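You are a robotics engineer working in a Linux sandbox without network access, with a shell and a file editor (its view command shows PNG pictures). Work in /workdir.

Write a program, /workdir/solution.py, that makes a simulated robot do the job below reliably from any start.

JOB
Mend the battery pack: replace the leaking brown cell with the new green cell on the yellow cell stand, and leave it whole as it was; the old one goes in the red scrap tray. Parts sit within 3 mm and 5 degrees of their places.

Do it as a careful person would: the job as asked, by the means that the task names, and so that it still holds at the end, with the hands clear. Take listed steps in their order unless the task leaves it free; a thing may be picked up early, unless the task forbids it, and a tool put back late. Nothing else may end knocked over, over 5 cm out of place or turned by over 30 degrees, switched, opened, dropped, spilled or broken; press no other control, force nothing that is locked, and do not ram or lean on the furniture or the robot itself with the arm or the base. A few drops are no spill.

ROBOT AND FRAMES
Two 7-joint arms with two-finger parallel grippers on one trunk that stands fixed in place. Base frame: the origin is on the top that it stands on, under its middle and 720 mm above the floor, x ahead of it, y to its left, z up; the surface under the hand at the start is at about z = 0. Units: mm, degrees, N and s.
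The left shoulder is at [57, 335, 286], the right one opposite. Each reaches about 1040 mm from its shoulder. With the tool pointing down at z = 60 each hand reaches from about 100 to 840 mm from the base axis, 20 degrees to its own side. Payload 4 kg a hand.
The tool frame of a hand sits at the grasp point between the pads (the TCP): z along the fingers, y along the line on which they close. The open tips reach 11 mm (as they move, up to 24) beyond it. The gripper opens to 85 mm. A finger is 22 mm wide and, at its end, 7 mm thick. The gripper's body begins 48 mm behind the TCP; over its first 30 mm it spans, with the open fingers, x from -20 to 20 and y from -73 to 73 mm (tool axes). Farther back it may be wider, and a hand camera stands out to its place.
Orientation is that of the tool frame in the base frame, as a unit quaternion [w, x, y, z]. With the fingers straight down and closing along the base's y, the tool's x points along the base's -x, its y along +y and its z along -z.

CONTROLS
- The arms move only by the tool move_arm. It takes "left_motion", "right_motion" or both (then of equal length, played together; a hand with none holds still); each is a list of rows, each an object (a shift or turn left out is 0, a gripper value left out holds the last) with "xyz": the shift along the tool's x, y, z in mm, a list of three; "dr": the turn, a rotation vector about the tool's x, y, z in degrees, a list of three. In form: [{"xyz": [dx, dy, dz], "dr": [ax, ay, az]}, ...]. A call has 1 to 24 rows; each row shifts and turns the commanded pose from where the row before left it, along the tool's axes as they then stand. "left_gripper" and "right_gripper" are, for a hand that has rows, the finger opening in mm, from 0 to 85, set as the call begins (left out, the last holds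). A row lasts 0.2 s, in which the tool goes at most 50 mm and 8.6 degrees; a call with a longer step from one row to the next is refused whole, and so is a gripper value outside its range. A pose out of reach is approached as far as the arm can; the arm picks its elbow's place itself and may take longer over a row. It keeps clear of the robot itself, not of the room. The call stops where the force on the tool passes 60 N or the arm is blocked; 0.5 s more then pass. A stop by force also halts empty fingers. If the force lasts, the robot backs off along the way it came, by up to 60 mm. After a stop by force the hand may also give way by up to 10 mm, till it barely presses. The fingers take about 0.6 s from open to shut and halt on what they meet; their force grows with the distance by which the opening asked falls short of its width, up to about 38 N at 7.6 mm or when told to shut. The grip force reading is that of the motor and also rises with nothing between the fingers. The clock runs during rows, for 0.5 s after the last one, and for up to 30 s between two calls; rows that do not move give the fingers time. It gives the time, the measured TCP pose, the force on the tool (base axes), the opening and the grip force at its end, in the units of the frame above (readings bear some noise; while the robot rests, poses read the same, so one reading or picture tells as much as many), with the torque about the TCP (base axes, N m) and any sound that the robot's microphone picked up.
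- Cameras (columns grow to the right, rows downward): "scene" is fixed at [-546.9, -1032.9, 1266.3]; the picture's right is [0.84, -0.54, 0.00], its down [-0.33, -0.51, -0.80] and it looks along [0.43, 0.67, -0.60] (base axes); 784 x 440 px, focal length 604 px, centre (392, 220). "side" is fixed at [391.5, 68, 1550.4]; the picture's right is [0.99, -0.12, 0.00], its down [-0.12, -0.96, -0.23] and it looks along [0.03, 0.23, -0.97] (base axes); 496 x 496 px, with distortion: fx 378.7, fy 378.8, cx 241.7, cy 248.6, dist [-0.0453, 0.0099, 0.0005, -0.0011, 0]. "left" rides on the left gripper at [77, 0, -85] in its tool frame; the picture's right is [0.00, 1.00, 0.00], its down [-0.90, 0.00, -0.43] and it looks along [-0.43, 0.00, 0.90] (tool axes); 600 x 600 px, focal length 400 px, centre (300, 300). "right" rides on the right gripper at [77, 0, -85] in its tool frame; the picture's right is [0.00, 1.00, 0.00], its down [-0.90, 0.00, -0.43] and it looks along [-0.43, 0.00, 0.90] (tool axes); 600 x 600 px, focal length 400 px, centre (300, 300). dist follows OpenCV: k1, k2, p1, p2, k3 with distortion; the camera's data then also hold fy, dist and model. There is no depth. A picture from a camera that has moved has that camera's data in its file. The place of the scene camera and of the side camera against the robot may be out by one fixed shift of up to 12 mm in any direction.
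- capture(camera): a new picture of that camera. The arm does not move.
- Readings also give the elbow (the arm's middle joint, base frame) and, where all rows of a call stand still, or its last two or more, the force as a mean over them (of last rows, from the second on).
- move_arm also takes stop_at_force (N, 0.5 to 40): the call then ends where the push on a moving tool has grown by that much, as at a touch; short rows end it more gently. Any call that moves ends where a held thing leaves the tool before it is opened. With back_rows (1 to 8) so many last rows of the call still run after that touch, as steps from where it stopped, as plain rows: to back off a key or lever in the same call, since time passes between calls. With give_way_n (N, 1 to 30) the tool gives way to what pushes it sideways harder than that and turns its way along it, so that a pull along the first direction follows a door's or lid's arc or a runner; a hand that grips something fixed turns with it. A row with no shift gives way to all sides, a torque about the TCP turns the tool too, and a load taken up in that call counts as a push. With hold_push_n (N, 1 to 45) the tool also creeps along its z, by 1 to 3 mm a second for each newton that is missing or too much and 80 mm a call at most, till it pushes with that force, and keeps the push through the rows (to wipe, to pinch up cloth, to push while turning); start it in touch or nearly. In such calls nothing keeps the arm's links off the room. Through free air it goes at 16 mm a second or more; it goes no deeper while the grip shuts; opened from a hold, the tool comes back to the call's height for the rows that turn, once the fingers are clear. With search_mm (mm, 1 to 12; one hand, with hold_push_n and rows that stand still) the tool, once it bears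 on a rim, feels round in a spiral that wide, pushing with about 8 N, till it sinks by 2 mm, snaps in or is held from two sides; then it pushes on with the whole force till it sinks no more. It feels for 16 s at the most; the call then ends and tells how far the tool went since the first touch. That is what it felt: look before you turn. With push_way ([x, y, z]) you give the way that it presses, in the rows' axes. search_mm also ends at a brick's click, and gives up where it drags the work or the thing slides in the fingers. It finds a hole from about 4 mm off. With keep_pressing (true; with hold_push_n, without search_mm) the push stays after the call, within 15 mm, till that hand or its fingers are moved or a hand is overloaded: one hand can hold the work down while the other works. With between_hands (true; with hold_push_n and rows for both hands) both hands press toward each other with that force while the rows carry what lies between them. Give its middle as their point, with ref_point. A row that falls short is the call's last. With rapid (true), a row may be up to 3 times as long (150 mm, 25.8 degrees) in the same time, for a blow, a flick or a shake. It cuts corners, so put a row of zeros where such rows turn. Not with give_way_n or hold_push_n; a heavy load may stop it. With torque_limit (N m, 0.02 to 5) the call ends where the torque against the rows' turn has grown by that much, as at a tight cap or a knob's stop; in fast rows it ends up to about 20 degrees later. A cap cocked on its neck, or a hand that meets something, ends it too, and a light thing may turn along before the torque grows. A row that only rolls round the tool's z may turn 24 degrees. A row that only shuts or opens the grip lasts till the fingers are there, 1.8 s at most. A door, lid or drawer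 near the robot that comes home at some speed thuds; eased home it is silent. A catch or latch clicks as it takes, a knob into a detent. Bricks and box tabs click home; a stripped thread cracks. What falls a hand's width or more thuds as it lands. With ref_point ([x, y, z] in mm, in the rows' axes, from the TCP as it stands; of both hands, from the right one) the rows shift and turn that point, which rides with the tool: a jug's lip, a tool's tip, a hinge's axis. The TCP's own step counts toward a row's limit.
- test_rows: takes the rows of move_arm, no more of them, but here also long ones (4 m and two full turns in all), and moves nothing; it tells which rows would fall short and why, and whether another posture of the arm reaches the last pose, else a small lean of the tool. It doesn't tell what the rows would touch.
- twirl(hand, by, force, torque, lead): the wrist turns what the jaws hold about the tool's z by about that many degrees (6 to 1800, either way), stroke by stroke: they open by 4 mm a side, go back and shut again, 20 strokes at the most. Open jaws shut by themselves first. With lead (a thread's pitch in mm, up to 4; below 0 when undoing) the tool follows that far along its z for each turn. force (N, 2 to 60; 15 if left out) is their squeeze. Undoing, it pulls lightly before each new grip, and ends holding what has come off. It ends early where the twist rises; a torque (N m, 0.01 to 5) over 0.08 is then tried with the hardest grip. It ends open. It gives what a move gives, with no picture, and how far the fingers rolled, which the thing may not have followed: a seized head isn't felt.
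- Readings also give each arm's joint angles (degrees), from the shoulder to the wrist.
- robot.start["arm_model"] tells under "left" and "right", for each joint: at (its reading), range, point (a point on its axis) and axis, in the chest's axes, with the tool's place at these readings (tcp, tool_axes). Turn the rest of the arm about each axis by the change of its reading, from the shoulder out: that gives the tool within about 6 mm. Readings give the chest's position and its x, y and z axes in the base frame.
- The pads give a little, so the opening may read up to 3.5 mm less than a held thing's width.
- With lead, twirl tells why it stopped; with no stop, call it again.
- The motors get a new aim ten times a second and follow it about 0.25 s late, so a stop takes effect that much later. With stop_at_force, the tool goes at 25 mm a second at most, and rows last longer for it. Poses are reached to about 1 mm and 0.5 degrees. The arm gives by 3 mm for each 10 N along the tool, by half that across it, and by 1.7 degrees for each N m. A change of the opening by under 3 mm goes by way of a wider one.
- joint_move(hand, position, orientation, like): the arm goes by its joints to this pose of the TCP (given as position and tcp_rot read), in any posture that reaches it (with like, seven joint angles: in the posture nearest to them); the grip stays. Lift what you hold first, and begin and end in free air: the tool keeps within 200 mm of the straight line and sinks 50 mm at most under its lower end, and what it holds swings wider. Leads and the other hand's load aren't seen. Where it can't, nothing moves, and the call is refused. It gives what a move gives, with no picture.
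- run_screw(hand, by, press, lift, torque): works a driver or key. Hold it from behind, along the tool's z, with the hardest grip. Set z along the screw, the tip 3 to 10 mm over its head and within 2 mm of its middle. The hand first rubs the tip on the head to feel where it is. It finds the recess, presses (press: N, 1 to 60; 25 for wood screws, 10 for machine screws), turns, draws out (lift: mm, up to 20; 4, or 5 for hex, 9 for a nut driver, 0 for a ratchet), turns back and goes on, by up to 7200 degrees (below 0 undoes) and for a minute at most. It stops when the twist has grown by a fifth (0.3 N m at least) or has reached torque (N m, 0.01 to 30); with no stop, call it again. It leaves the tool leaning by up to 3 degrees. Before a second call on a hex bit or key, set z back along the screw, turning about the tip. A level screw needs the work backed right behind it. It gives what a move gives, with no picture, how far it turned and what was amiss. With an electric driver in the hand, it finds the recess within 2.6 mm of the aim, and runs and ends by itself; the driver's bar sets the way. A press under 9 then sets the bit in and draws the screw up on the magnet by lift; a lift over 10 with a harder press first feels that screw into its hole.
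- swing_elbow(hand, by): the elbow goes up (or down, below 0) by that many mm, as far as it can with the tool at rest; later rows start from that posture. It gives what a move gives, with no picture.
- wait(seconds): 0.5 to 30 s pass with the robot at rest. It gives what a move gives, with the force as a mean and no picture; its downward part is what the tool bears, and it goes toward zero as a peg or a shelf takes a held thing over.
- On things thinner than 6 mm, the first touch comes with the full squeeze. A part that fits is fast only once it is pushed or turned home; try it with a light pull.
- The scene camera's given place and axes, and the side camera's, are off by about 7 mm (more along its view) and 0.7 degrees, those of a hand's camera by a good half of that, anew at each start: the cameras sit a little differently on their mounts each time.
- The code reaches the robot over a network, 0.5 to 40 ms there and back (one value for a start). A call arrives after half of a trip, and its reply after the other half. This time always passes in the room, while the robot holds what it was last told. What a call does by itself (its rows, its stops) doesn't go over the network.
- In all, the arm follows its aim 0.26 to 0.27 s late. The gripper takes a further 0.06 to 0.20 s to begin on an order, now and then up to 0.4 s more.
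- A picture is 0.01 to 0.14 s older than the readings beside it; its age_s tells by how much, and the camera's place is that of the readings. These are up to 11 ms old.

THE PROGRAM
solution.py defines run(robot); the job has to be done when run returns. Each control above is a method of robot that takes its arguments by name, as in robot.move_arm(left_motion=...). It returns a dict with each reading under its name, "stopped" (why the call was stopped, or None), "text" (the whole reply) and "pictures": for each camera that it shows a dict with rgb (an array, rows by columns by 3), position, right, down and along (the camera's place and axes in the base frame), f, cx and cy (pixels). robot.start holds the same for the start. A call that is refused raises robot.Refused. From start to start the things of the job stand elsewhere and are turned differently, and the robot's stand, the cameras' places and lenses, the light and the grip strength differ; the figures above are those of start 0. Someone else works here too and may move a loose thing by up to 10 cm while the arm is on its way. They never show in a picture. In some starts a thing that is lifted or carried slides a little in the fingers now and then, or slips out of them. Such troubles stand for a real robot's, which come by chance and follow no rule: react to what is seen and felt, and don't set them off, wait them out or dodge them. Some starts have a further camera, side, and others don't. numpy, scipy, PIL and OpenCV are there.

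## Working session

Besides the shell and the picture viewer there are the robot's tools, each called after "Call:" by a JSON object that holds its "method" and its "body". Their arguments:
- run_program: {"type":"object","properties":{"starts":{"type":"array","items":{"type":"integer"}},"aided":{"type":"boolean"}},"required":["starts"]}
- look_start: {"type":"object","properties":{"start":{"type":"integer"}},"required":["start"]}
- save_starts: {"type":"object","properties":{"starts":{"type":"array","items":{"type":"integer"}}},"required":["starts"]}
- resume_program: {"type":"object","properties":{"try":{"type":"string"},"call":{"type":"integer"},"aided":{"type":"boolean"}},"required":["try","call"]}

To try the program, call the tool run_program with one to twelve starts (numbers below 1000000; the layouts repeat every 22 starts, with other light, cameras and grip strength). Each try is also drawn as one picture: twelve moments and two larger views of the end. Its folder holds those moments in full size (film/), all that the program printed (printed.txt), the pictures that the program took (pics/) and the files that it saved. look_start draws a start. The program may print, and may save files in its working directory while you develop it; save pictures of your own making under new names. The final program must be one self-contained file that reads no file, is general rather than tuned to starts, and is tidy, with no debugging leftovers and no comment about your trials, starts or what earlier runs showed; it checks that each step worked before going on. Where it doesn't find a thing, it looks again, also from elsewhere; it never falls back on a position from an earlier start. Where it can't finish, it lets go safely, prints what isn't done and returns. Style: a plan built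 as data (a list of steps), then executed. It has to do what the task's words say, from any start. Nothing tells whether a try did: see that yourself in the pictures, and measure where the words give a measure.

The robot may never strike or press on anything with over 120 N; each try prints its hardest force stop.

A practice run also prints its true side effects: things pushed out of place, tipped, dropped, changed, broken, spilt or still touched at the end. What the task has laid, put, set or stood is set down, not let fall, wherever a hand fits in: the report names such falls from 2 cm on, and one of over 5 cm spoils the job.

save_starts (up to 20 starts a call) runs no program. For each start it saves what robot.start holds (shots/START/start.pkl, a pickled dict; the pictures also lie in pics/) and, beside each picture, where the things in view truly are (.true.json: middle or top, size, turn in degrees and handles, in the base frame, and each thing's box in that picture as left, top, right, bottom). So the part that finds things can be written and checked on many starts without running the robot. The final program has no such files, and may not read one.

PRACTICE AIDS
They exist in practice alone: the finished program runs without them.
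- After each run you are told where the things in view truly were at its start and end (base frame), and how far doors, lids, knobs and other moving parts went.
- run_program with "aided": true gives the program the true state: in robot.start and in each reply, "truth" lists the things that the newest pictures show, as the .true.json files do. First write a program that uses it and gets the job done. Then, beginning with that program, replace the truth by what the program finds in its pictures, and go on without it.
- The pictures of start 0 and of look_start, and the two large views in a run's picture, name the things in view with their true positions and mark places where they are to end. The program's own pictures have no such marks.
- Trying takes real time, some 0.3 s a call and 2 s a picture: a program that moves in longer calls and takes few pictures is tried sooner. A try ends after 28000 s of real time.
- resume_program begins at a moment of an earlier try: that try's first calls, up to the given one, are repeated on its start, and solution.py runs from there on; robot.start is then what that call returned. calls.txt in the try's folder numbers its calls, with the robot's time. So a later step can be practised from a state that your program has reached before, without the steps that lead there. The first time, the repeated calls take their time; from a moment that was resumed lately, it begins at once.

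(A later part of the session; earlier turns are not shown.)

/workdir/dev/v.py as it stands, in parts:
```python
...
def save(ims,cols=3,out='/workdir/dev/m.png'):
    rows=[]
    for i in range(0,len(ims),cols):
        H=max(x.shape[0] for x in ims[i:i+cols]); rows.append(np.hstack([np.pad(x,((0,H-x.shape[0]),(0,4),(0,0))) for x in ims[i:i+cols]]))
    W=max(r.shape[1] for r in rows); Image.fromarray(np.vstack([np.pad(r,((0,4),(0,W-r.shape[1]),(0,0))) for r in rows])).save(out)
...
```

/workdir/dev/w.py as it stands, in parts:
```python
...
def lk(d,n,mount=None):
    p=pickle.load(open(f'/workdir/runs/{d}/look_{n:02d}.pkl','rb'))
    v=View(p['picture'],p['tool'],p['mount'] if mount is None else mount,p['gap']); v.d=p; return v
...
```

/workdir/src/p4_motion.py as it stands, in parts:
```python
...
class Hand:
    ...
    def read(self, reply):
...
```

```bash
cd /workdir; sed -n 381,760p src/p5*; cat dev/dbg.py dev/ed.py dev/w.py dev/drop.py
```

```text
        """The grasp with the best prospect, as a tool pose, a width and a posture above it."""
        pose, best = self.pose_of(thing), (-np.inf, None)
        for grasp in grasps(thing, pose):
            score, number, posture = self.right.best(descents(grasp.tools, rise), grasp.cost, opening(grasp.width))
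            if score + (60 - np.min(places.costs) if places else 0) > best[0]:
                tool = grasp.tools[number]
                score += self.prospect(thing, held_as(thing, inv(tool) @ pose), grasp.width, places)
                best = max(best, (score, tool, grasp.width, posture), key=lambda item: item[0])
        if best[1] is None:
            raise Trouble(f'no grasp takes the {thing.name} to its place')
        return best[1:]

    def take(self, thing, places):
        """Grasps the thing so that it can go to one of the places. Tells how far it has to be lifted to be clear."""
        hand = self.right
        for _ in range(4):
            believed = self.pose_of(thing)
            rise = max(HOVER, OVER_PACK - thing.bottom(believed)) if self.on_pack(thing) else HOVER
            tool, width, posture = self.plan_grasp(thing, places, rise)
            hand.fingers(opening(width))
            hand.travel(posture)
            self.refind(self.pack if thing.fitted else thing, hand.look())
            pose = self.pose_of(thing)
            if thing.is_cell and not thing.fitted and stands(inv(believed) @ pose):
                pose = pose @ turn(z=-yaw_of(inv(believed) @ pose))
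            tool = pose @ inv(believed) @ tool
            if max(apart(hand.pose, above(tool, rise))) < 8:
                hand.line(above(tool, rise))
                hand.grasp(thing, pose, tool, width)
                return rise
        raise Trouble(f'the {thing.name} does not stay in its place')

    def pick(self, thing, places):
        rise = self.take(thing, places)
        self.set_fitted(thing, False)
        self.right.lift(rise)

    def hand_over(self):
        """The left hand takes the right one's load by its top. The two lean alike, each to its own side."""
        left, right, thing = self.left, self.right, self.right.load
        gap, meetings = opening(thing.width), []
        for tool, cost in takeovers(thing, right.hold, right.width):
            between = frame_at(tool[:3, 3] / 2, (0, 0, 1) - tool[:3, 2], (0, 0, -1) - tool[:3, 2])
            for point, yaw in itertools.product(MEETING_POINTS, (-30, 0, 30)):
                pose = shift(*point) @ turn(z=yaw) @ inv(between)
                meetings.append((pose, [pose @ tool @ shift(z=-HOVER), pose @ tool], cost + 4 * exposure(point)))
        if not meetings:
            raise Trouble(f'the left hand cannot get at the {thing.name}')
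        offers, paths, costs = (np.array(column) for column in zip(*meetings))
        offers = np.stack([offers, offers @ shift(z=-HOVER)], 1)
        self.rest(left)
        left.fingers(gap)
        number = right.approach(offers, costs - left.ease(paths, gap), opening(right.width), 'the left hand')
        path = right.pose @ inv(offers[number, 0]) @ paths[number]
        if right.has_slid():
            raise Trouble(f'the {thing.name} has slid in the fingers')
        left.approach(path[None], 0, gap, f'the {thing.name}')
        left.grasp(thing, right.pose @ right.hold, path[1], thing.width)
        right.release()
        right.line(right.aim @ shift(z=-HOVER), 4)

    def put(self, hand, places, container=None):
        """Sets the load down at the best of the places, which may be in a container."""
        thing = hand.load
        goal = places.poses[hand.approach(places.paths(hand.hold), places.costs, opening(hand.width), 'a free place')]
        view = hand.look()
        if container:
            believed = container.pose
            self.refind(container, view)
            if max(apart(believed, container.pose)) > 6:
                raise Trouble(f'the {container.name} has been moved')
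            goal = container.pose @ inv(believed) @ goal
        down = goal @ inv(hand.hold)
        hand.line(above(down, HOVER))
        if not hand.feel(above(down, 10), 4) and not hand.feel(above(down, -22), 1.5):
            raise Trouble(f'the {thing.name} did not touch down')
        if hand.pose[2, 3] > down[2, 3] + 6:
            raise Trouble(f'the {thing.name} touched something too early')
        hand.release()
        thing.pose = goal
        hand.line(above(hand.aim, HOVER))

    def set_down(self, hand):
        """Sets the load down on a free place; the left hand does that if the right one holds it the wrong way up."""
        places = self.free_places(hand.load, hand.pose)
        if hand is self.right and self.prospect(hand.load, hand.hold, hand.width, places) == -np.inf:
            self.hand_over()
            hand = self.left
        with contextlib.suppress(NoWay):
            self.rest(hand.other)
        self.put(hand, places)
        self.rest(self.left)

    def move_to_free_place(self, thing):
        pose = self.pose_of(thing)
        self.pick(thing, self.free_places(thing, pose) if stands(pose) or thing.is_cell else None)
        self.set_down(self.right)

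    def set_upright(self, thing):
        for _ in range(4):
            self.inspect(thing.name)
            if stands(self.pose_of(thing)):
                return
            self.move_to_free_place(thing)
        raise Trouble(f'the {thing.name} does not stand')

    def on_pack(self, thing):
        points = place(inv(self.pack.pose) @ self.pose_of(thing), thing.points(10))
        return (np.abs(points[:, :2]) < (75, 35)).all(1).any()

    def in_tray(self, cell):
        middle = place(inv(self.things['tray'].pose) @ cell.pose, [(0, 0, CELL_LENGTH / 2)])[0]
        return abs(middle[0]) < 50 and abs(middle[1]) < 35

    def plan_opening(self):
        """Which hand pulls the cover and which holds the nose down, each with its pose and posture."""
        cover = self.things['cover']
        ways = grasps(cover, self.pose_of(cover))
        pulls, pull_costs = np.array([grasp.tools[0] for grasp in ways]), np.array([grasp.cost for grasp in ways])
        presses, press_costs = nose_presses(self.pack)
        rise, gap = OVER_PACK - cover.seat[2, 3], opening(cover.width)
        lifted = box(self.pose_of(cover), (-73, -21, 0), (73, 21, 63 + rise))
        best = (-np.inf, None, None)
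        for puller, holder, crossing in ((self.left, self.right, 0), (self.right, self.left, 25)):
            pulling = puller.options(descents(pulls, rise), pull_costs + crossing, gap, alone=True)
            scores, numbers, postures = holder.options(descents(above(presses, 8), 20), press_costs, 0, alone=True)
            if not len(scores):
                continue
            low = holder.arm.follow(postures, presses[numbers])[0]
            centres, radii = holder.arm.spheres(np.vstack([postures, low]), 0)
            centres = np.hstack(np.split(centres, 2))
            radii = np.tile(radii, 2)
            cover_room = (lifted(centres) - radii).min(1)
            scores = np.where(cover_room > 3, scores + 2 * cover_room.clip(0, 12), -np.inf)
            kept = np.argsort(-scores)[:300]
            for score, number, posture in zip(*pulling):
                if score + scores.max() + 37 <= best[0]:
                    break
                q = puller.arm.follow([posture] * 2, descents(pulls[[number]], rise)[0])[0]
                spheres, sizes = puller.arm.spheres(q, gap)
                solid = balls(spheres.reshape(-1, 3), np.tile(sizes + sizes.clip(0, 50) / 5, 2))
                room = (solid(centres[kept]) - radii).min(1)
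                totals = np.where(room > 5, score + scores[kept] + 1.5 * room.clip(0, 25), -np.inf)
                if totals.max() > best[0]:
                    choice = kept[totals.argmax()]
                    best = (totals.max(), (puller, pulls[number], posture),
                            (holder, presses[numbers[choice]], postures[choice]))
        if best[1] is None:
            raise Trouble('the hands cannot both get at the pack')
        return best[1:]

    def pull_cover(self):
        cover = self.things['cover']
        self.rest(self.left)
        self.refind(self.pack, self.close_up(self.pack))
        (puller, pull, pull_posture), (holder, press, press_posture) = self.plan_opening()
        puller.fingers(opening(cover.width))
        holder.fingers(0)
        postures = {puller: pull_posture, holder: press_posture}
        try:
            for hand in (self.right, self.left):
                hand.travel(postures[hand])
        except NoWay:
            self.rest(self.right)
            for hand in (self.left, self.right):
                hand.travel(postures[hand])
        self.check_pack(puller)
        puller.grasp(cover, self.pose_of(cover), pull, cover.width)
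        if not holder.feel(above(press, -8), 2, 5) or holder.pose[2, 3] > press[2, 3] + 5:
            raise Trouble('the holding hand missed the nose')
        holder.rows([{'xyz': [0, 0, 0]}] * 3, hold_push_n=15, push_way=(-holder.pose[2, :3]).tolist(), keep_pressing=True)
        if puller.feel(above(pull, 12), 1, 30) or puller.weight() > 2.5:
            puller.straight(pull, 1)
            raise Trouble('the cover does not come off')
        self.set_fitted(cover, False)
        puller.lift(OVER_PACK - cover.bottom(puller.aim @ puller.hold))
        holder.back_off(holder.pose[2, 3] + 35)

    def lower_into_seat(self, thing, seat):
        """Feels the load down to this pose. Where it catches, it is tried again a little to the side.

        The cover catches with an end wall on the board, and so has to go towards the end that bears.
        """
        hand, lift, along = self.right, 0, 0
        force, slack = (7, 18) if thing.is_cell else (TOUCH, 5)

        def height():
            return (hand.pose @ hand.hold - seat)[2, 3]

        for nudge in NUDGES:
            goal = shift(*self.pack.pose[:3, :3] @ ((along, 0, 0) if along else nudge)) @ seat @ inv(hand.hold)
            hand.line(above(goal, height() + lift), 2)
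            if not hand.feel(above(goal, -6), 2, force):
                break
            if 'snap' in hand.reply['text'] or height() < slack:
                return
            slid = not thing.is_cell and hand.has_slid()
            if height() < slack:
                return
            if slid:
                raise Trouble(f'the {thing.name} has slid in the fingers')
            if thing.name == 'cover':
                end, middle = place(inv(self.pack.pose), [hand.bearing(), (hand.pose @ hand.hold)[:3, 3]])[:, 0]
                along = middle + end / 55
            lift = 5
        raise Trouble(f'the {thing.name} does not find its seat')

    # ---- the steps of the plan

    def get_ready(self):
        for hand in (self.left, self.right):
            hand.fingers(85)
            hand.line(above(hand.aim, max(0, 380 - hand.aim[2, 3])), 25)

    def set_aside(self, name):
        thing = self.things[name]
        if name == 'cover' and thing.fitted:
            self.pull_cover()
        if self.holder_of(thing):
            self.set_down(self.holder_of(thing))
        elif self.on_pack(thing):
            self.move_to_free_place(thing)

    def scrap_old_cell(self):
        cell, tray = self.things['old cell'], self.things['tray']
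        if not self.right.load and (cell.fitted or not self.in_tray(cell)):
            self.pick(cell, tray_places(tray))
        if self.right.load:
            self.put(self.right, tray_places(tray), tray)
        view = self.close_up(tray)
        self.refind(tray, view)
        if view.share_of('brown', place(tray.pose, lattice((-48, -33, 12), (48, 33, 12), 2))) < 0.03:
            cell.pose = None
            raise Trouble('the old cell is not in the tray')

    def fit_in(self, name):
        thing, pack, hand = self.things[name], self.pack, self.right
        holder, gap = self.holder_of(thing), opening(thing.width)

        def best_side():
            return hand.best(seat_places(pack, thing).paths(hand.hold), 0, gap)[1]

        if holder and (holder is not hand or best_side() is None or not stands(hand.pose @ hand.hold)):
            self.set_down(holder)
        if not hand.load and not thing.fitted:
            self.set_upright(thing)
        if thing.fitted:
            return
        if not hand.load:
            self.pick(thing, seat_places(pack, thing))
        side = best_side()
        if side is None:
            raise Trouble(f'the {name} cannot be brought to its seat')
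        hover = seat_places(pack, thing).paths(hand.hold)[side, 0]
        offsets = np.array(list(itertools.product((-30, 0, 30, 60), (-90, -70, -50, 50, 70, 90), (10, 40))))
        poses = np.array([shift(*(turn(z=yaw_of(hover))[:3, :3] @ offset)) @ hover for offset in offsets])
        self.refind(pack, hand.look_at(place(pack.pose, pack.points(15)), poses, norm(offsets, axis=1) / 8))
        places = seat_places(pack, thing)
        hand.approach(places.paths(hand.hold)[[side]], 0, gap, f'the seat of the {name}')
        self.lower_into_seat(thing, places.poses[side])
        hand.release()
        hand.line(above(hand.aim, HOVER))
        view = self.close_up(pack, 210)
        self.sight(pack, view, 60)
        self.sight(thing, view)
        if not thing.fitted:
            raise Trouble(f'the {name} is not in its seat')

    def secure_cover(self):
        """Presses the cover home; a light pull must then bring the weight of the whole pack."""
        cover, hand = self.things['cover'], self.right
        if not cover.fitted:
            self.fit_in('cover')
        rise = self.take(cover, seat_places(self.pack, cover))
        hand.feel(above(hand.aim, -8), 1, 10)
        pressed = hand.aim
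        hand.line(above(pressed, 5), 1)
        weight = hand.weight()
        hand.feel(above(pressed, -2), 1)
        hand.release()
        hand.line(above(pressed, rise))
        if weight < 2:
            raise Trouble('the cover has not caught')

    def withdraw(self):
        self.rest(self.left)
        self.rest(self.right)

    # ---- after trouble

    def recover(self):
        """Frees the hands, and finds what has been lost, and the pack too, which may have been pushed."""
        for hand in (self.left, self.right):
            hand.shunned += [hand.goal] * (hand.goal is not None)
            if hand.load and hand.load.fitted:
                hand.release()
        for hand in (self.left, self.right, self.left):
            hand.back_off(200)
        if not self.left.load:
            self.rest(self.left)
        if not self.right.load:
            self.pack.pose = None
        if self.lost():
            self.survey(1)

    def let_go(self):
        """Sets down what is still held, and takes the hands away."""
        for hand in (self.left, self.right):
            if hand.load:
                try:
                    self.put(hand, self.free_places(hand.load, hand.pose))
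                except Trouble:
                    hand.straight(above(hand.aim, -hand.aim[2, 3]), 4, stop_at_force=TOUCH)
                    hand.release()
            hand.back_off(200)
        self.withdraw()


PLAN = [
    ('raise the hands', Job.get_ready),
    ('find the things on the bench', Job.survey),
    ('calibrate the hand camera', Job.calibrate),
    ('look at the new cell', Job.inspect, 'new cell'),
    ('take the cover off', Job.set_aside, 'cover'),
    ('take the contact board off', Job.set_aside, 'board'),
    ('find the leaking cell', Job.spot_old_cell),
    ('put the leaking cell in the scrap tray', Job.scrap_old_cell),
    ('fit the new cell', Job.fit_in, 'new cell'),
    ('fit the contact board', Job.fit_in, 'board'),
    ('fit the cover', Job.fit_in, 'cover'),
    ('press the cover home and try it', Job.secure_cover),
    ('take the hands away', Job.withdraw),
]
TRIES = 6


def attempt(job, title, step, *arguments):
    """Does one step, again and again if need be. Tells whether it worked."""
    job.left.shunned, job.right.shunned = [], []
    for tried in range(TRIES):
        try:
            if tried:
                job.recover()
            step(job, *arguments)
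            return True
        except Trouble as trouble:
            print(f'{title}: {trouble}')
    return False


def run(robot):
    job = Job(robot)
    for number, step in enumerate(PLAN):
        if not attempt(job, *step):
            try:
                job.let_go()
            except Trouble as trouble:
                print(f'let go: {trouble}')
            print('Not done: ' + '; '.join(title for title, *_ in PLAN[number:]))
            return
    print('The pack is mended.')


# ======== development only
import pickle, builtins
np.set_printoptions(precision=1, suppress=True, linewidth=200)
_LOG = open('log.txt', 'w')
def print(*a):
    builtins.print(*a, file=_LOG, flush=True)
    if not str(a[0]).startswith((' ', '==')): builtins.print(*a)
_N = {'pack': 'battery pack case', 'cover': 'pack cover', 'board': 'blue contact board', 'tray': 'red scrap tray',
      'stand': 'yellow cell stand', 'leaflet': 'leaflet', 'new cell': 'green cell', 'old cell': 'brown'}
_C = {'pack': (17.5, 0, 39), 'cover': (0, 0, 31), 'board': (0, 0, 7), 'tray': (0, 0, 3), 'stand': (0, 0, 10),
      'leaflet': (24, 0, 162.5), 'new cell': (0, 0, 32.5), 'old cell': (0, 0, 32.5)}
_S = dict(n=0, truth=None, t=0, calls=0)
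def _ps(T): return np.r_[T[:3, 3], turn_of(T)]
def _err(thing, pose):
    c = place(pose, [_C[thing.name]])[0]; tilt = np.degrees(np.arccos(np.clip(pose[2, 2], -1, 1)))
    ts = [t for t in _S['truth'] or [] if _N[thing.name] in t['name'] and ('centre' in t or 'top' in t)]
    if not ts: return f'{c} yaw {yaw_of(pose):.1f} tilt {tilt:.1f}'
    t = min(ts, key=lambda t: norm(np.array(t.get('centre', t.get('top'))) - c))
    return f"{c} err {c - t.get('centre', t.get('top'))} yaw {yaw_of(pose):.1f}/{t.get('yaw')} tilt {tilt:.1f}/{t.get('tilt')}"
class _Spy:
    def __init__(s, robot): s.robot = robot
    def __getattr__(s, k): return getattr(s.robot, k)
    def capture(s, camera):
        r = s.robot.capture(camera=camera); _S['truth'] = r.get('truth'); _S['n'] += 1; _S['calls'] += 1; job = _S['job']; h = getattr(job, camera)
        pickle.dump(dict(picture=r['pictures'][camera], tool=h.pose, mount=h.mount, gap=h.gap, truth=r.get('truth'), side=camera, load=h.load and h.load.name, hold=h.hold,
                         calibrated=h.calibrated, poses={k: t.pose for k, t in job.things.items()}, last={k: t.last_pose for k, t in job.things.items()},
                         fitted={k: t.fitted for k, t in job.things.items()}, seat=job.things['old cell'].seat, time=_S['t']), open(f"look_{_S['n']:02d}.pkl", 'wb'))
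        return r
_look = Hand.look
def look(self):
    h0 = self.hold; view = _look(self)
    if self.load:
        v = View(dict(self.picture, rgb=view.rgb), self.pose, self.mount, self.gap); m = fit([v], self.load.patches, self.pose @ self.hold, self.pose, IN_FINGERS)
        print(f"  #{_S['n']} held {self.load.name} {m.share:.2f} n{m.count} d", _ps(self.hold @ inv(h0)), _err(self.load, self.pose @ self.hold))
    return view
Hand.look = look
_search = Bench.search
def search(self, thing, view, least):
    m = _search(self, thing, view, least)
    print(f"  #{_S['n']} {thing.name}", f'{m.share:.2f} n{m.count} ' + _err(thing, m.pose) if m else 'NOT SEEN'); return m
Bench.search = search
_hop = Hand.hop
def hop(self, q):
    q0 = self.q; ok = _hop(self, q)
    if not ok: print('   REFUSED', q0, q, self.arm.forward(q[None])[0][0][:3, 3], np.min(self.clearance(np.linspace(q0, q, 10), self.gap, True), 1))
    return ok
Hand.hop = hop
_call = Hand.note
def call(self, reply):
    _S['calls'] += 1
    try: _call(self, reply)
    finally:
        L = self.reply; _S['t'] = L['time']
        extra = [l[:130] for l in L['text'].split('\n') if l.startswith(('heard', 'out of', 'warn')) or 'reach' in l]
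        if L['stopped'] or extra:
            print(f"   t{L['time']:.0f} c{_S['calls']} {self.side} {self.pose[:3, 3]} F{self.force} gap {self.gap}", ('touch' if 'as was asked' in L['stopped'] else L['stopped'][:200]) if L['stopped'] else '', *extra)
Hand.note = call
_grasp = Hand.grasp
def grasp(self, thing, *a):
    _grasp(self, thing, *a); print(f'   grasp {self.side} {thing.name} gap {self.gap} tcp {self.pose[:3, 3]} lean {np.degrees(np.arccos(min(1, -self.pose[2, 2]))):.0f} F{self.force}')
Hand.grasp = grasp
_lis = Job.lower_into_seat
def lis(self, thing, seat):
    print(f'   seat {(seat @ inv(self.right.hold))[:3, 3]}'); _lis(self, thing, seat)
Job.lower_into_seat = lis
_w = Hand.weight
def weight(self):
    w = _w(self); print('   weight', w); return w
Hand.weight = weight
_init = Bench.__init__
def init(self, robot): _S['job'] = self; _init(self, _Spy(robot))
Bench.__init__ = init
def _wrap(title, step):
    def f(job, *a):
        print(f"== {title} t{_S['t']:.0f} c{_S['calls']}"); ms = [h.mount for h in (job.left, job.right)]; step(job, *a)
        for m, h in zip(ms, (job.left, job.right)):
            if h.mount is not m: print('  mount', h.side, _ps(inv(m) @ h.mount).round(2).tolist(), _err(job.pack, job.pack.pose))
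    return f
PLAN = [(t, _wrap(t, s), *a) for t, s, *a in PLAN]
def sub(f,a,b):
    f='/workdir/'+f; s=open(f).read(); assert s.count(a)==1,(f,a,s.count(a)); open(f,'w').write(s.replace(a,b))
def between(f,a,b,new):
    f='/workdir/'+f; s=open(f).read(); assert s.count(a)==1,(f,a,s.count(a)); i=s.index(a); j=s.index(b,i) if b else len(s); open(f,'w').write(s[:i]+new+s[j:])
P1,P2,P3,P4,P5='src/p1_geo.py','src/p2_things.py','src/p3_vision.py','src/p4_motion.py','src/p5_job.py'
import os
os.environ['OMP_NUM_THREADS']='1'; os.environ['OPENBLAS_NUM_THREADS']='1'
import pickle,json,glob,sys,time
exec(''.join(open(f'/workdir/src/{f}').read() for f in sorted(os.listdir('/workdir/src')) if f.endswith('.py')))
from PIL import Image
from scipy.optimize import least_squares
np.set_printoptions(precision=1,suppress=True,linewidth=200)
_v=open('/workdir/dev/v.py').read(); exec(_v[_v.index('def overlay'):]); exec(_v[_v.index('NOM='):_v.index('def load')])
def look(run,n,mount=None):
    d=glob.glob(f'/workdir/runs/{run:03d}_*')[0]; p=pickle.load(open(f'{d}/look_{n:02d}.pkl','rb'))
    v=View(p['picture'],p['tool'],p['mount'] if mount is None else mount,p['gap']); v.d=p; return v
def lk(d,n,mount=None):
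    p=pickle.load(open(f'/workdir/runs/{d}/look_{n:02d}.pkl','rb'))
    v=View(p['picture'],p['tool'],p['mount'] if mount is None else mount,p['gap']); v.d=p; return v
class NoRobot:
    def __init__(s,i=0): s.start=pickle.load(open(f'/workdir/shots/{i}/start.pkl','rb'))
def state(v):
    j=Job(NoRobot()); d=v.d
    for k,t in list(j.things.items()):
        if k not in d['poses']: del j.things[k]; continue
        t.fitted=d['fitted'][k]; t.pose=d['poses'][k]; t.last_pose=d['last'][k]
    j.things['old cell'].seat=j.things['new cell'].seat=d['seat']; dress(j.pack,j.things['cover'],j.things['board']); return j

_TABLE = {(413.5, 201.7, 451.5, -87.0): [('cover', 1, 2, 0, 0, 0)], (442.6, 124.3, 492.2, -230.6): [('board', 1, 1, 0, 0, 0), ('old cell', 1, 2, 0, 0, 0)], (477.1, 560.3, 371.4, 58.9): [('new cell', 1, 1, 0, 0, 20), ('cover', 2, 2, 35, 0, 0)], (433.3, 154.3, 496.2, -221.5): [('board', 2, 1, 50, 0, 40)]}

_D = dict(cfg=[], carries={}, hops=0)
_init2 = Bench.__init__
def init2(self, robot):
    key = np.r_[robot.start['left_position'][:2], robot.start['right_position'][:2]]
    k = min(_TABLE, key=lambda k: norm(k - key)); _D['cfg'] = list(_TABLE[k]); print('  drops', _D['cfg'], k, key); _init2(self, robot)
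Bench.__init__ = init2
def _maybe(hand):
    if not hand.load: return
    for c in _D['cfg']:
        name, nth, hop, rx, ry, dz = c
        if name == hand.load.name and nth == _D['carries'].get(name) and hop <= _D['hops']:
            _D['cfg'].remove(c); R = hand.robot.robot; s = hand.side
            if dz: R.move_arm(**{s + '_motion': [{'xyz': (hand.pose[2, :3] * dz / 6).tolist()}] * 6})
            n = int(np.hypot(rx, ry) / 6) + 1
            R.move_arm(**{s + '_motion': [{'dr': [rx / n, ry / n, 0]}] * n})
            R.move_arm(**{s + '_motion': [{'xyz': [0, 0, 0]}] * 5, s + '_gripper': 85})
            R.move_arm(**{s + '_motion': [{'dr': [-rx / n, -ry / n, 0]}] * n})
            if dz < 0: R.move_arm(**{s + '_motion': [{'xyz': (-hand.pose[2, :3] * dz / 6).tolist()}] * 6})
            print('  DROPPED', c, (hand.pose @ hand.hold)[:3, 3])
            hand.note(R.move_arm(**{s + '_motion': [{'xyz': [0, 0, 0]}], s + '_gripper': 0}))
_lift2 = Hand.lift
def lift2(self, height):
    _D['carries'][self.load.name] = _D['carries'].get(self.load.name, 0) + 1; _D['hops'] = 0
    _lift2(self, height); _maybe(self)
Hand.lift = lift2
_hop2 = Hand.hop
def hop2(self, q):
    ok = _hop2(self, q)
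    if self.load: _D['hops'] += 1; _maybe(self)
    return ok
Hand.hop = hop2
```

```bash
cd /workdir; cat dev/v.py | sed -n '/def overlay/,$p'; cat dev/fake.py; ls runs | tail -20; cat dev/sum.py dev/mkdrop.py
```

```text
def overlay(v,patches=None,pose=None,sc=2,reach=3,crop=True,gain=1.3):
    im=cv2.resize((v.rgb*gain).clip(0,255).astype(np.uint8),None,fx=sc,fy=sc,interpolation=cv2.INTER_CUBIC)
    cs=cv2.findContours(cv2.resize(v.free.astype(np.uint8),None,fx=sc,fy=sc),cv2.RETR_LIST,cv2.CHAIN_APPROX_NONE)[0]; cv2.drawContours(im,cs,-1,(0,255,255),1)
    if patches is None: return im
    E=v.edges(patches,pose,reach); P=v.project(place(pose,E[:,:3]))
    for p,e in zip(P,E):
        m=((p-e[5:7])*e[3:5]).sum()
        c=(255,0,0) if e[7]==0 else (0,255,0) if abs(m)<1 else (255,255,0)
        cv2.circle(im,tuple((((p+.5)*sc-.5)*16).astype(int)),12,c,-1,cv2.LINE_AA,4)
    if crop and len(P):
        lo=((P.min(0)-15)*sc).clip(0).astype(int);hi=((P.max(0)+15)*sc).astype(int); im=im[lo[1]:hi[1],lo[0]:hi[0]]
    return im
def save(ims,cols=3,out='/workdir/dev/m.png'):
    rows=[]
    for i in range(0,len(ims),cols):
        H=max(x.shape[0] for x in ims[i:i+cols]); rows.append(np.hstack([np.pad(x,((0,H-x.shape[0]),(0,4),(0,0))) for x in ims[i:i+cols]]))
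    W=max(r.shape[1] for r in rows); Image.fromarray(np.vstack([np.pad(r,((0,4),(0,W-r.shape[1]),(0,0))) for r in rows])).save(out)
PAL=dict(purple=(200,0,200),red=(255,0,0),brown=(150,80,0),yellow=(255,255,0),green=(0,255,0),blue=(0,0,255),table=(120,110,80),paper=(220,220,220),dark=(50,50,70))
def classes(v):
    im=np.zeros(v.rgb.shape,np.uint8)
    for k in ['dark','table','paper','purple','red','brown','yellow','green','blue']: im[v.maps[k]>.5]=PAL[k]
    im[~v.free]//=2; im[~v.free]+=np.array([0,40,40],np.uint8); return im
def ps(T): return np.r_[T[:3,3],turn_of(T)]
ON=np.array([20,20,0,0,0,20.])
import os
os.environ['OMP_NUM_THREADS']='1'; os.environ['OPENBLAS_NUM_THREADS']='1'
import pickle,json,glob,sys,time
exec(''.join(open(f'/workdir/src/{f}').read() for f in sorted(os.listdir('/workdir/src')) if f.endswith('.py')))
np.set_printoptions(precision=0,suppress=True,linewidth=200)
FLIP=int(os.environ.get('FLIP',0))
def layout(i):
    T={}
    for f in glob.glob(f'/workdir/shots/{i}/pics/*.true.json'):
        for t in json.load(open(f))['things']: T[t['name']]=t
    c=lambda n:(T[n].get('centre') or T[n]['top'])[:2]
    P={'pack':flat(*c('pack cover'),T['battery pack case']['yaw']),'tray':flat(*c('red scrap tray'),T['red scrap tray']['yaw'])}
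    P['stand']=flat(*c('yellow cell stand'),T['yellow cell stand']['yaw']) if 'yellow cell stand' in T else flat(180,-125,0)
    P['leaflet']=flat(*c('leaflet'),T['leaflet']['yaw']+90)@shift(x=-95.5)@turn(y=28.8)
    g=T['green cell']; P['new cell']=flat(*c('green cell'),{2:-63,12:162}.get(i,0)+FLIP)@(LYING if g['tilt']>45 else np.eye(4))
    return P
class Fake:
    class Refused(Exception): pass
    def __init__(s,i):
        s.start=pickle.load(open(f'/workdir/shots/{i}/start.pkl','rb')); s.arm={h:Arm(s.start,h) for h in('left','right')}
        s.q={h:np.array(s.start[h+'_joint angles']) for h in s.arm}; s.gap=dict(left=85,right=85); s.t=0; s.calls=0; s.pics=0; s.want=None; s.hops=0; s.top=0; s.job=None
    def pose(s,h): return s.arm[h].forward(s.q[h][None])[0][0]
    def reply(s,stopped=None):
        r=dict(stopped=stopped,text='heard: pop snap',time=s.t); s.calls+=1
        for h in s.arm:
            T=s.pose(h); x,y,z,w=Rotation.from_matrix(T[:3,:3]).as_quat()
            r.update({h+'_position':T[:3,3],h+'_tcp_rot':[w,x,y,z],h+'_joint angles':s.q[h],h+'_finger_gap':s.gap[h],h+'_ft_force':[0,0,0]})
        return r
    def joint_move(s,hand,position,orientation,like):
        if s.job and getattr(s.job,hand).load:
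            H=getattr(s.job,hand); s.top=max(s.top,place(s.arm[hand].forward(np.linspace(s.q[hand],like,8))[0]@H.hold,H.load.points(1e3))[...,2].min(1).max())
        s.t+=.7+np.abs(np.array(like)-s.q[hand]).max()/20; s.q[hand]=np.array(like); s.hops+=1; return s.reply()
    def move_arm(s,**k):
        h='left' if 'left_motion' in k else 'right'; T=s.pose(h)
        if h+'_gripper' in k: s.gap[h]=k[h+'_gripper'] or s.want or 0
        for r in k[h+'_motion']:
            T=T@shift(*r['xyz'])@turn(*r.get('dr',(0,0,0))); s.q[h]=s.arm[h].follow(s.q[h][None],T[None])[0][0]; s.t+=.2
        s.t+=.5
        if s.arm[h].room(s.q[h])<0: print('LIMIT',h,s.q[h])
        return s.reply()
def harness(i,verbose=False,upto=None,change=None):
    R=Fake(i); P=layout(i); log=[]
    if change: change(P)
    job=R.job=Job(R); well=WELLS[int(os.environ.get('WELL',3))]
    class FV(Camera):
        def __init__(s,*a):
            super().__init__(*a); s.calibrated=True
            s.maps={'table':~s.paint([place(p,job.things[n].points(30)) for n,p in P.items()]+[drum(55,0,286,x=60)+(0,y,0) for y in(-330,330)]+[lattice((-200,-900,0),(900,-372,0),50)])}
        def share_of(s,colour,pts):
            if sys._getframe(1).f_code.co_name=='scrap_old_cell': return .1
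            if sys._getframe(1).f_code.co_name=='inspect': n=sys._getframe(1).f_locals['name']; return float(norm(pts.mean(0)-place(P[n],job.things[n].mark).mean(0))<5)
            return float((norm((pts.mean(0)-(P['pack']@well)[:3,3])[:2])<5)==(colour=='brown'))
    def look(s): R.pics+=1; return FV(s.picture,s.pose,s.mount,s.gap)
    Hand.look=look
    Bench.search=lambda s,thing,view,least:Match(P[thing.name].copy(),np.eye(4),1,100)
    globals()['fit']=lambda views,patches,pose,*a,**k:Match(pose,np.eye(4),1,100)
    def feel(s,goal,step=2,force=3.5):
        fn=sys._getframe(1).f_code.co_name
        up=22 if (fn=='put' and step<2) else 8 if (fn=='pull_cover' and force==5) or force==10 else 6 if fn=='lower_into_seat' else 0
        s.line(above(goal,up),step); return up>0
    Hand.feel=feel; Hand.weight=lambda s:5*(sys._getframe(1).f_code.co_name=='secure_cover')
    if not hasattr(Hand,'_grasp'): Hand._grasp=Hand.grasp; Hand._release=Hand.release; Job._po=Job.plan_opening
    def lean(T): return round(np.degrees(np.arccos(np.clip(-T[2,2],-1,1))))
    def grasp(s,t,*a):
        R.want=a[-1]; Hand._grasp(s,t,*a); R.want=None; P.pop(t.name,None); log.append(f"{s.side[0]}^{t.name.split()[0]}:{lean(s.pose)}")
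    def release(s):
        t=s.load; Hand._release(s); p=P[t.name]=t.last_pose; log.append(f"v{p[0,3]:.0f},{p[1,3]:.0f}l{lean(s.pose)}t{180-lean(p)}h{R.top:.0f}"); R.top=0
    def po(s):
        a,b=Job._po(s); log.append(f'hold{lean(b[1])}'); return a,b
    Hand.grasp=grasp; Hand.release=release; Job.plan_opening=po
    globals()['print']=lambda *a:log.append('!!'+str(a[0])) if not str(a[0]).startswith(' ') else None
    import builtins; t0=time.time()
    for st in PLAN[:upto]:
        t=time.time(); tt=R.t
        if not attempt(job,*st): log.append('FAILED'); break
        if verbose: builtins.print(f'{st[0]}: cpu {time.time()-t:.1f} sim {R.t-tt:.0f}')
    builtins.print(i,f'cpu{time.time()-t0:.0f} sim{R.t:.0f} c{R.calls} p{R.pics}',' '.join(log),flush=True); return job
if __name__=='__main__':
    for i in sys.argv[1:]: harness(int(i),len(sys.argv)==2)
027_start60
028_start46
028_start56
028_start60
028_start61
029_start60
030_start10
030_start12
030_start4
030_start60
030_start61
031_start61
032_start0
032_start1
032_start3
032_start5
033_start0
033_start1
033_start3
033_start5
import sys,glob,re
for d in sorted(glob.glob(f'/workdir/runs/{sys.argv[1]}_*')):
    L=open(d+'/log.txt').read().split('\n'); out=[]; n=None
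    for l in L:
        if l.startswith('== '): step=l
        if l.startswith('   seat'): n=[]; z=float(l.strip('] ').split()[-1]); out.append(n)
        elif n is not None and 'touch' in l and l.startswith('   t'): n.append(round(float(l.split(']')[0].split()[-1])-z))
        elif l.startswith('== '): n=None
    lows=[' '.join(l.split()[:5]) for l in L if re.search(r' 0\.[0-5]\d n\d',l) or 'NOT SEEN' in l]
    slides=[l.split('held ')[1].split(']')[0] for l in L if 'held' in l and ' d [' in l and max(abs(float(x)) for x in l.split(' d [')[1].split(']')[0].split()[:3])>4]
    print(d.split('/')[-1],out,'| low',lows,'| slid',slides,'|',[l.strip()[:110] for l in L if 'REFUSED' in l or 'left the tool' in l])
# mkdrop.py "{start: [(name, nth carry, hop number (0 = right after the lift), turn about tool x, about tool y, dz), ...]}"
import sys,pickle
cfg=eval(sys.argv[1]); table={}
for s,c in cfg.items():
    st=pickle.load(open(f'/workdir/shots/{s}/start.pkl','rb')); table[tuple(st['left_position'][:2]+st['right_position'][:2])]=c
assert len(table)==len(cfg)
open('/workdir/dev/drop.py','w').write('\n_TABLE = %r\n'%table+'''
_D = dict(cfg=[], carries={}, hops=0)
_init2 = Bench.__init__
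def init2(self, robot):
    key = np.r_[robot.start['left_position'][:2], robot.start['right_position'][:2]]
    k = min(_TABLE, key=lambda k: norm(k - key)); _D['cfg'] = list(_TABLE[k]); print('  drops', _D['cfg'], k, key); _init2(self, robot)
Bench.__init__ = init2
def _maybe(hand):
    if not hand.load: return
    for c in _D['cfg']:
        name, nth, hop, rx, ry, dz = c
        if name == hand.load.name and nth == _D['carries'].get(name) and hop <= _D['hops']:
            _D['cfg'].remove(c); R = hand.robot.robot; s = hand.side
            if dz: R.move_arm(**{s + '_motion': [{'xyz': (hand.pose[2, :3] * dz / 6).tolist()}] * 6})
            n = int(np.hypot(rx, ry) / 6) + 1
            R.move_arm(**{s + '_motion': [{'dr': [rx / n, ry / n, 0]}] * n})
            R.move_arm(**{s + '_motion': [{'xyz': [0, 0, 0]}] * 5, s + '_gripper': 85})
            R.move_arm(**{s + '_motion': [{'dr': [-rx / n, -ry / n, 0]}] * n})
            if dz < 0: R.move_arm(**{s + '_motion': [{'xyz': (-hand.pose[2, :3] * dz / 6).tolist()}] * 6})
            print('  DROPPED', c, (hand.pose @ hand.hold)[:3, 3])
            hand.note(R.move_arm(**{s + '_motion': [{'xyz': [0, 0, 0]}], s + '_gripper': 0}))
_lift2 = Hand.lift
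def lift2(self, height):
    _D['carries'][self.load.name] = _D['carries'].get(self.load.name, 0) + 1; _D['hops'] = 0
    _lift2(self, height); _maybe(self)
Hand.lift = lift2
_hop2 = Hand.hop
def hop2(self, q):
    ok = _hop2(self, q)
    if self.load: _D['hops'] += 1; _maybe(self)
    return ok
Hand.hop = hop2
''')
```

```bash
cd /workdir; cat > dev/t.py <<'E'
exec(open('/workdir/dev/w.py').read())
ims=[]
for d,n in (('033_start1',19),('033_start5',29)):
    v=lk(d,n); ims.append(np.hstack([v.rgb.astype(np.uint8), np.dstack([(v.maps['dark']*255).astype(np.uint8)]*3)]))
Image.fromarray(np.vstack(ims)).save('dev/m.png')
E
python3 dev/t.py
```

```text
(no output)
```

View /workdir/dev/m.png

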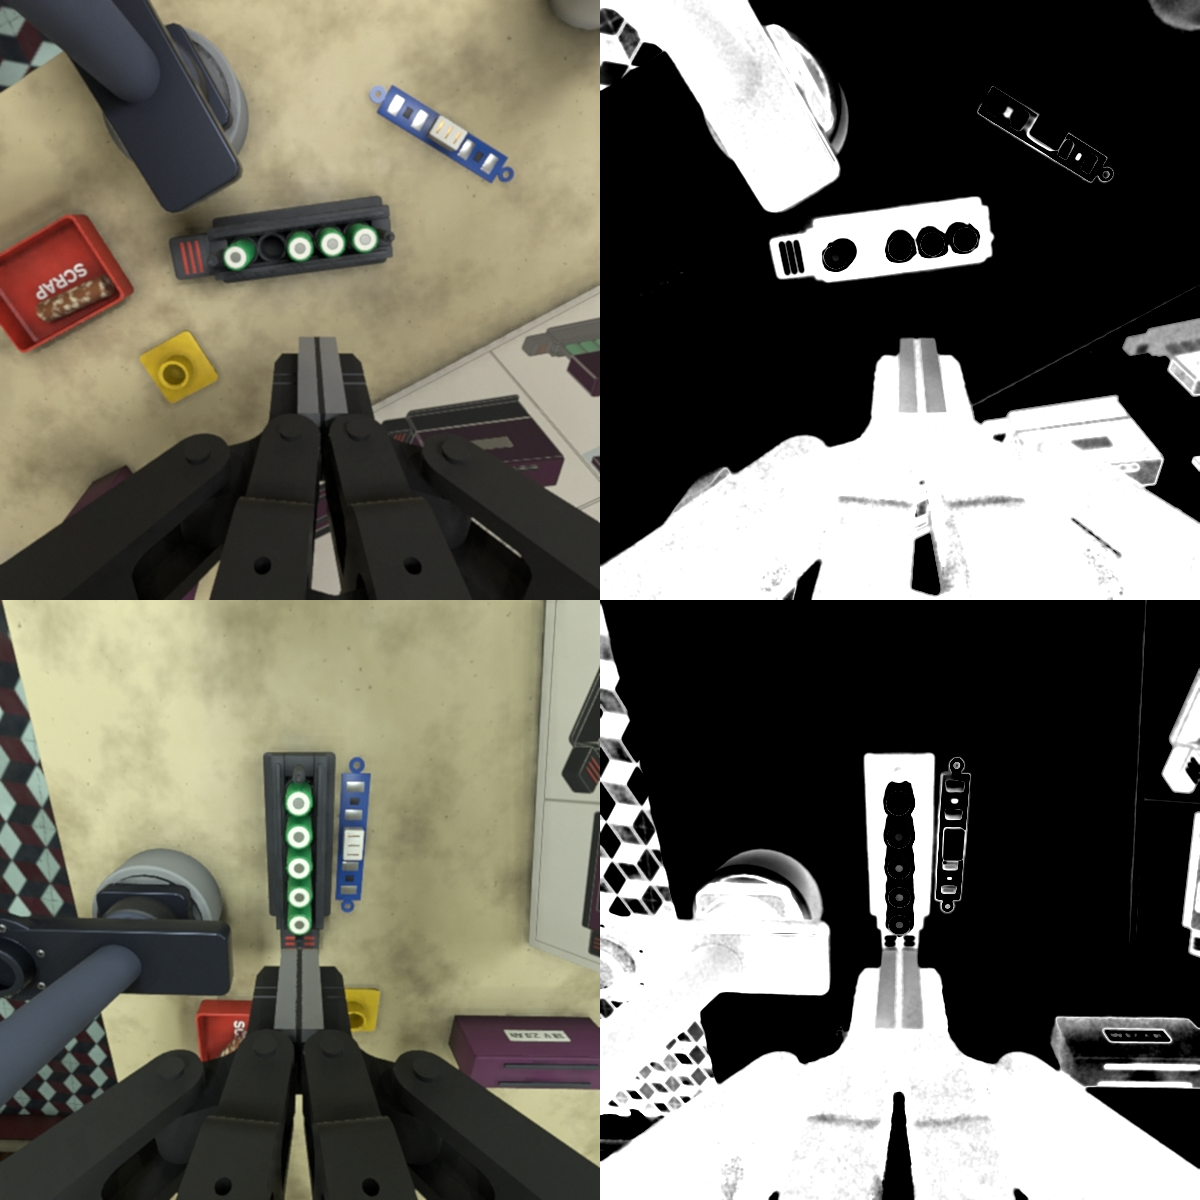

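```bash
cd /workdir; grep -h "#.* pack" runs/033_start1/log.txt runs/033_start5/log.txt | cut -c1-140; echo; grep -h "#[0-9]* pack" runs/030_*/log.txt | awk '{print $3,$4}' | sort | head -20;  echo; for t in tray stand leaflet cover board "new cell" "old cell"; do echo $t; grep -h "#[0-9]* $t [0-9]" runs/02[5-9]_*/log.txt runs/03*/log.txt | sed "s/.*$t //" | awk '{print $1,$2}' | sort | head -12 | tr '\n' ';'; echo;  grep -h "#[0-9]* $t [0-9]" runs/02[5-9]_*/log.txt runs/03*/log.txt | sed "s/.*$t //" | awk '{print substr($2,2)}' | sort -n | head -12 | tr '\n' ';'; echo; done
```

```text
  #1 pack 0.97 n360 [121.6  18.2  39. ] err [-4.4  3.2 -0. ] yaw -111.4/-111.0 tilt 0.0/0
  #3 pack 0.90 n536 [122.8  19.1  39. ] err [-3.2  4.1 -0. ] yaw -111.5/-111.0 tilt 0.0/0
  #4 pack 0.88 n605 [122.8  19.3  39. ] err [-3.2  4.3 -0. ] yaw -111.4/-111.0 tilt 0.0/0
  #5 pack 0.89 n631 [127.2  19.3  39. ] err [ 1.2  4.3 -0. ] yaw -111.4/-111.0 tilt 0.0/0
  #6 pack 0.86 n521 [130.3  12.8  39. ] err [ 4.3 -2.2 -0. ] yaw -111.3/-111.0 tilt 0.0/0
  #7 pack 0.92 n660 [129.7  13.   39. ] err [ 3.7 -2.  -0. ] yaw -111.2/-111.0 tilt 0.0/0
  #9 pack 0.91 n676 [125.9  15.1  39. ] err [-0.1  0.1 -0. ] yaw -111.5/-111.0 tilt 0.0/0
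  #10 pack 0.93 n532 [125.9  16.5  39. ] err [-0.1  1.5 -0. ] yaw -111.7/-111.0 tilt 0.0/0
  #13 pack 0.96 n510 [125.9  15.5  39. ] err [-0.1  0.5 -0. ] yaw -111.9/-112.0 tilt 0.0/0
  #15 pack 0.99 n215 [124.4  15.   39. ] err [-0.6 -0.  -0. ] yaw -111.6/-112.0 tilt 0.0/0
  #16 pack 0.95 n207 [125.3  15.1  39. ] err [ 0.3  0.1 -0. ] yaw -111.8/-112.0 tilt 0.0/0
  #17 pack 0.97 n191 [125.3  15.7  39. ] err [ 0.3  0.7 -0. ] yaw -111.7/-112.0 tilt 0.0/0
  #19 pack 0.94 n15 [301.  -14.6  39. ] err [175.  -29.6  -0. ] yaw 166.0/-111.0 tilt 0.0/0
  #24 pack NOT SEEN
  #25 pack 0.62 n65 [ 299.8 -258.9   39. ] err [ 173.8 -273.9   -0. ] yaw 179.6/-111.0 tilt 0.0/0
  #28 pack NOT SEEN
  #29 pack 0.49 n50 [ 332.1 -259.5   39. ] err [ 206.1 -274.5   -0. ] yaw -0.6/-111.0 tilt 0.0/0
  #31 pack NOT SEEN
  #32 pack 0.54 n54 [ 332.9 -259.3   39. ] err [ 206.9 -274.3   -0. ] yaw -0.5/-111.0 tilt 0.0/0
  #34 pack NOT SEEN
  #35 pack 0.47 n47 [ 332.  -260.3   39. ] err [ 206.  -275.3   -0. ] yaw -0.5/-111.0 tilt 0.0/0
  #37 pack NOT SEEN
  #38 pack 0.46 n46 [ 333.1 -260.7   39. ] err [ 207.1 -275.7    0. ] yaw -0.5/-111.0 tilt 0.0/0
  #1 pack 0.97 n364 [123.7  45.5  39. ] err [2.7 1.5 0. ] yaw -88.1/-88.0 tilt 0.0/0
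  #3 pack 0.98 n588 [123.9  44.   39. ] err [ 2.9 -0.   0. ] yaw -88.2/-88.0 tilt 0.0/0
  #4 pack 0.88 n600 [123.5  44.   39. ] err [2.5 0.  0. ] yaw -88.2/-88.0 tilt 0.0/0
  #5 pack 0.87 n558 [121.4  41.1  39. ] err [ 0.4 -2.9  0. ] yaw -88.1/-88.0 tilt 0.0/0
  #6 pack 0.99 n574 [119.4  43.6  39. ] err [-1.6 -0.4  0. ] yaw -88.2/-88.0 tilt 0.0/0
  #7 pack 0.88 n629 [119.6  43.   39. ] err [-1.4 -1.   0. ] yaw -88.1/-88.0 tilt 0.0/0
  #9 pack 0.88 n661 [121.   43.7  39. ] err [ 0.  -0.3  0. ] yaw -88.3/-88.0 tilt 0.0/0
  #10 pack 0.92 n520 [117.6  38.7  39. ] err [-3.4 -5.3  0. ] yaw -88.4/-88.0 tilt 0.0/0
  #13 pack 0.90 n474 [121.6  44.2  39. ] err [-0.4  0.2  0. ] yaw -88.5/-88.0 tilt 0.0/0
  #16 pack 0.95 n283 [121.2  44.1  39. ] err [0.2 0.1 0. ] yaw -88.8/-89.0 tilt 0.0/0
  #17 pack 0.96 n192 [121.5  45.   39. ] err [0.5 1.  0. ] yaw -88.7/-89.0 tilt 0.0/0
  #24 pack 0.97 n183 [121.   44.9  39. ] err [0.  0.9 0. ] yaw -88.9/-89.0 tilt 0.0/0
  #25 pack 0.98 n287 [121.2  41.6  39. ] err [-0.8 -0.4  0. ] yaw -88.6/-89.0 tilt 0.0/0
  #29 pack 0.67 n55 [ 381.8 -158.4   39. ] err [ 259.8 -200.4   -0. ] yaw 0.5/-89.0 tilt 0.0/0
  #32 pack 0.91 n43 [121.2  43.4  39. ] err [-0.8  1.4 -0. ] yaw -89.4/-89.0 tilt 0.0/0
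  #34 pack 0.99 n245 [121.9  41.   39. ] err [-0.1 -1.  -0. ] yaw -88.5/-89.0 tilt 0.0/0
  #36 pack 0.98 n241 [121.3  41.5  39. ] err [-0.7 -0.5 -0. ] yaw -88.6/-89.0 tilt 0.0/0
  #38 pack NOT SEEN
  #39 pack 0.66 n52 [ 384.2 -160.3   39. ] err [ 262.2 -202.3   -0. ] yaw 0.0/-89.0 tilt 0.0/0

0.72 n272
0.80 n226
0.80 n516
0.82 n293
0.82 n318
0.82 n494
0.82 n520
0.83 n372
0.83 n558
0.84 n294
0.84 n587
0.85 n635
0.86 n309
0.86 n323
0.86 n340
0.86 n365
0.86 n386
0.87 n603
0.87 n654
0.88 n333

tray
0.67 n155;0.67 n156;0.68 n151;0.69 n82;0.70 n167;0.71 n156;0.73 n163;0.77 n180;0.83 n189;0.85 n203;0.86 n206;0.87 n192;
82;106;107;109;110;116;116;117;117;117;117;118;
stand
0.97 n58;0.97 n58;0.97 n58;0.97 n58;0.98 n58;0.98 n58;0.98 n59;0.98 n59;0.98 n59;0.98 n59;0.98 n59;0.98 n59;
58;58;58;58;58;58;58;58;58;58;58;59;
leaflet
0.68 n186;0.69 n187;0.69 n187;0.70 n174;0.79 n136;0.79 n199;0.79 n231;0.82 n231;0.86 n169;0.86 n198;0.89 n175;0.89 n176;
136;148;154;155;157;159;164;169;174;175;175;176;
cover
0.46 n51;0.48 n89;0.49 n89;0.49 n90;0.50 n92;0.65 n354;0.67 n368;0.72 n386;0.72 n400;0.77 n354;0.78 n446;0.81 n450;
51;89;89;90;92;248;273;354;354;368;386;400;
board
0.72 n169;0.76 n139;0.77 n142;0.79 n100;0.80 n146;0.81 n147;0.82 n149;0.83 n136;0.84 n188;0.86 n160;0.87 n158;0.87 n98;
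98;100;125;136;139;142;146;147;149;158;159;160;
new cell
0.53 n47;0.54 n25;0.54 n31;0.55 n23;0.57 n24;0.57 n24;0.57 n24;0.57 n24;0.57 n26;0.58 n22;0.59 n23;0.59 n24;
22;23;23;24;24;24;24;24;24;24;24;25;
old cell
0.62 n41;
41;
```

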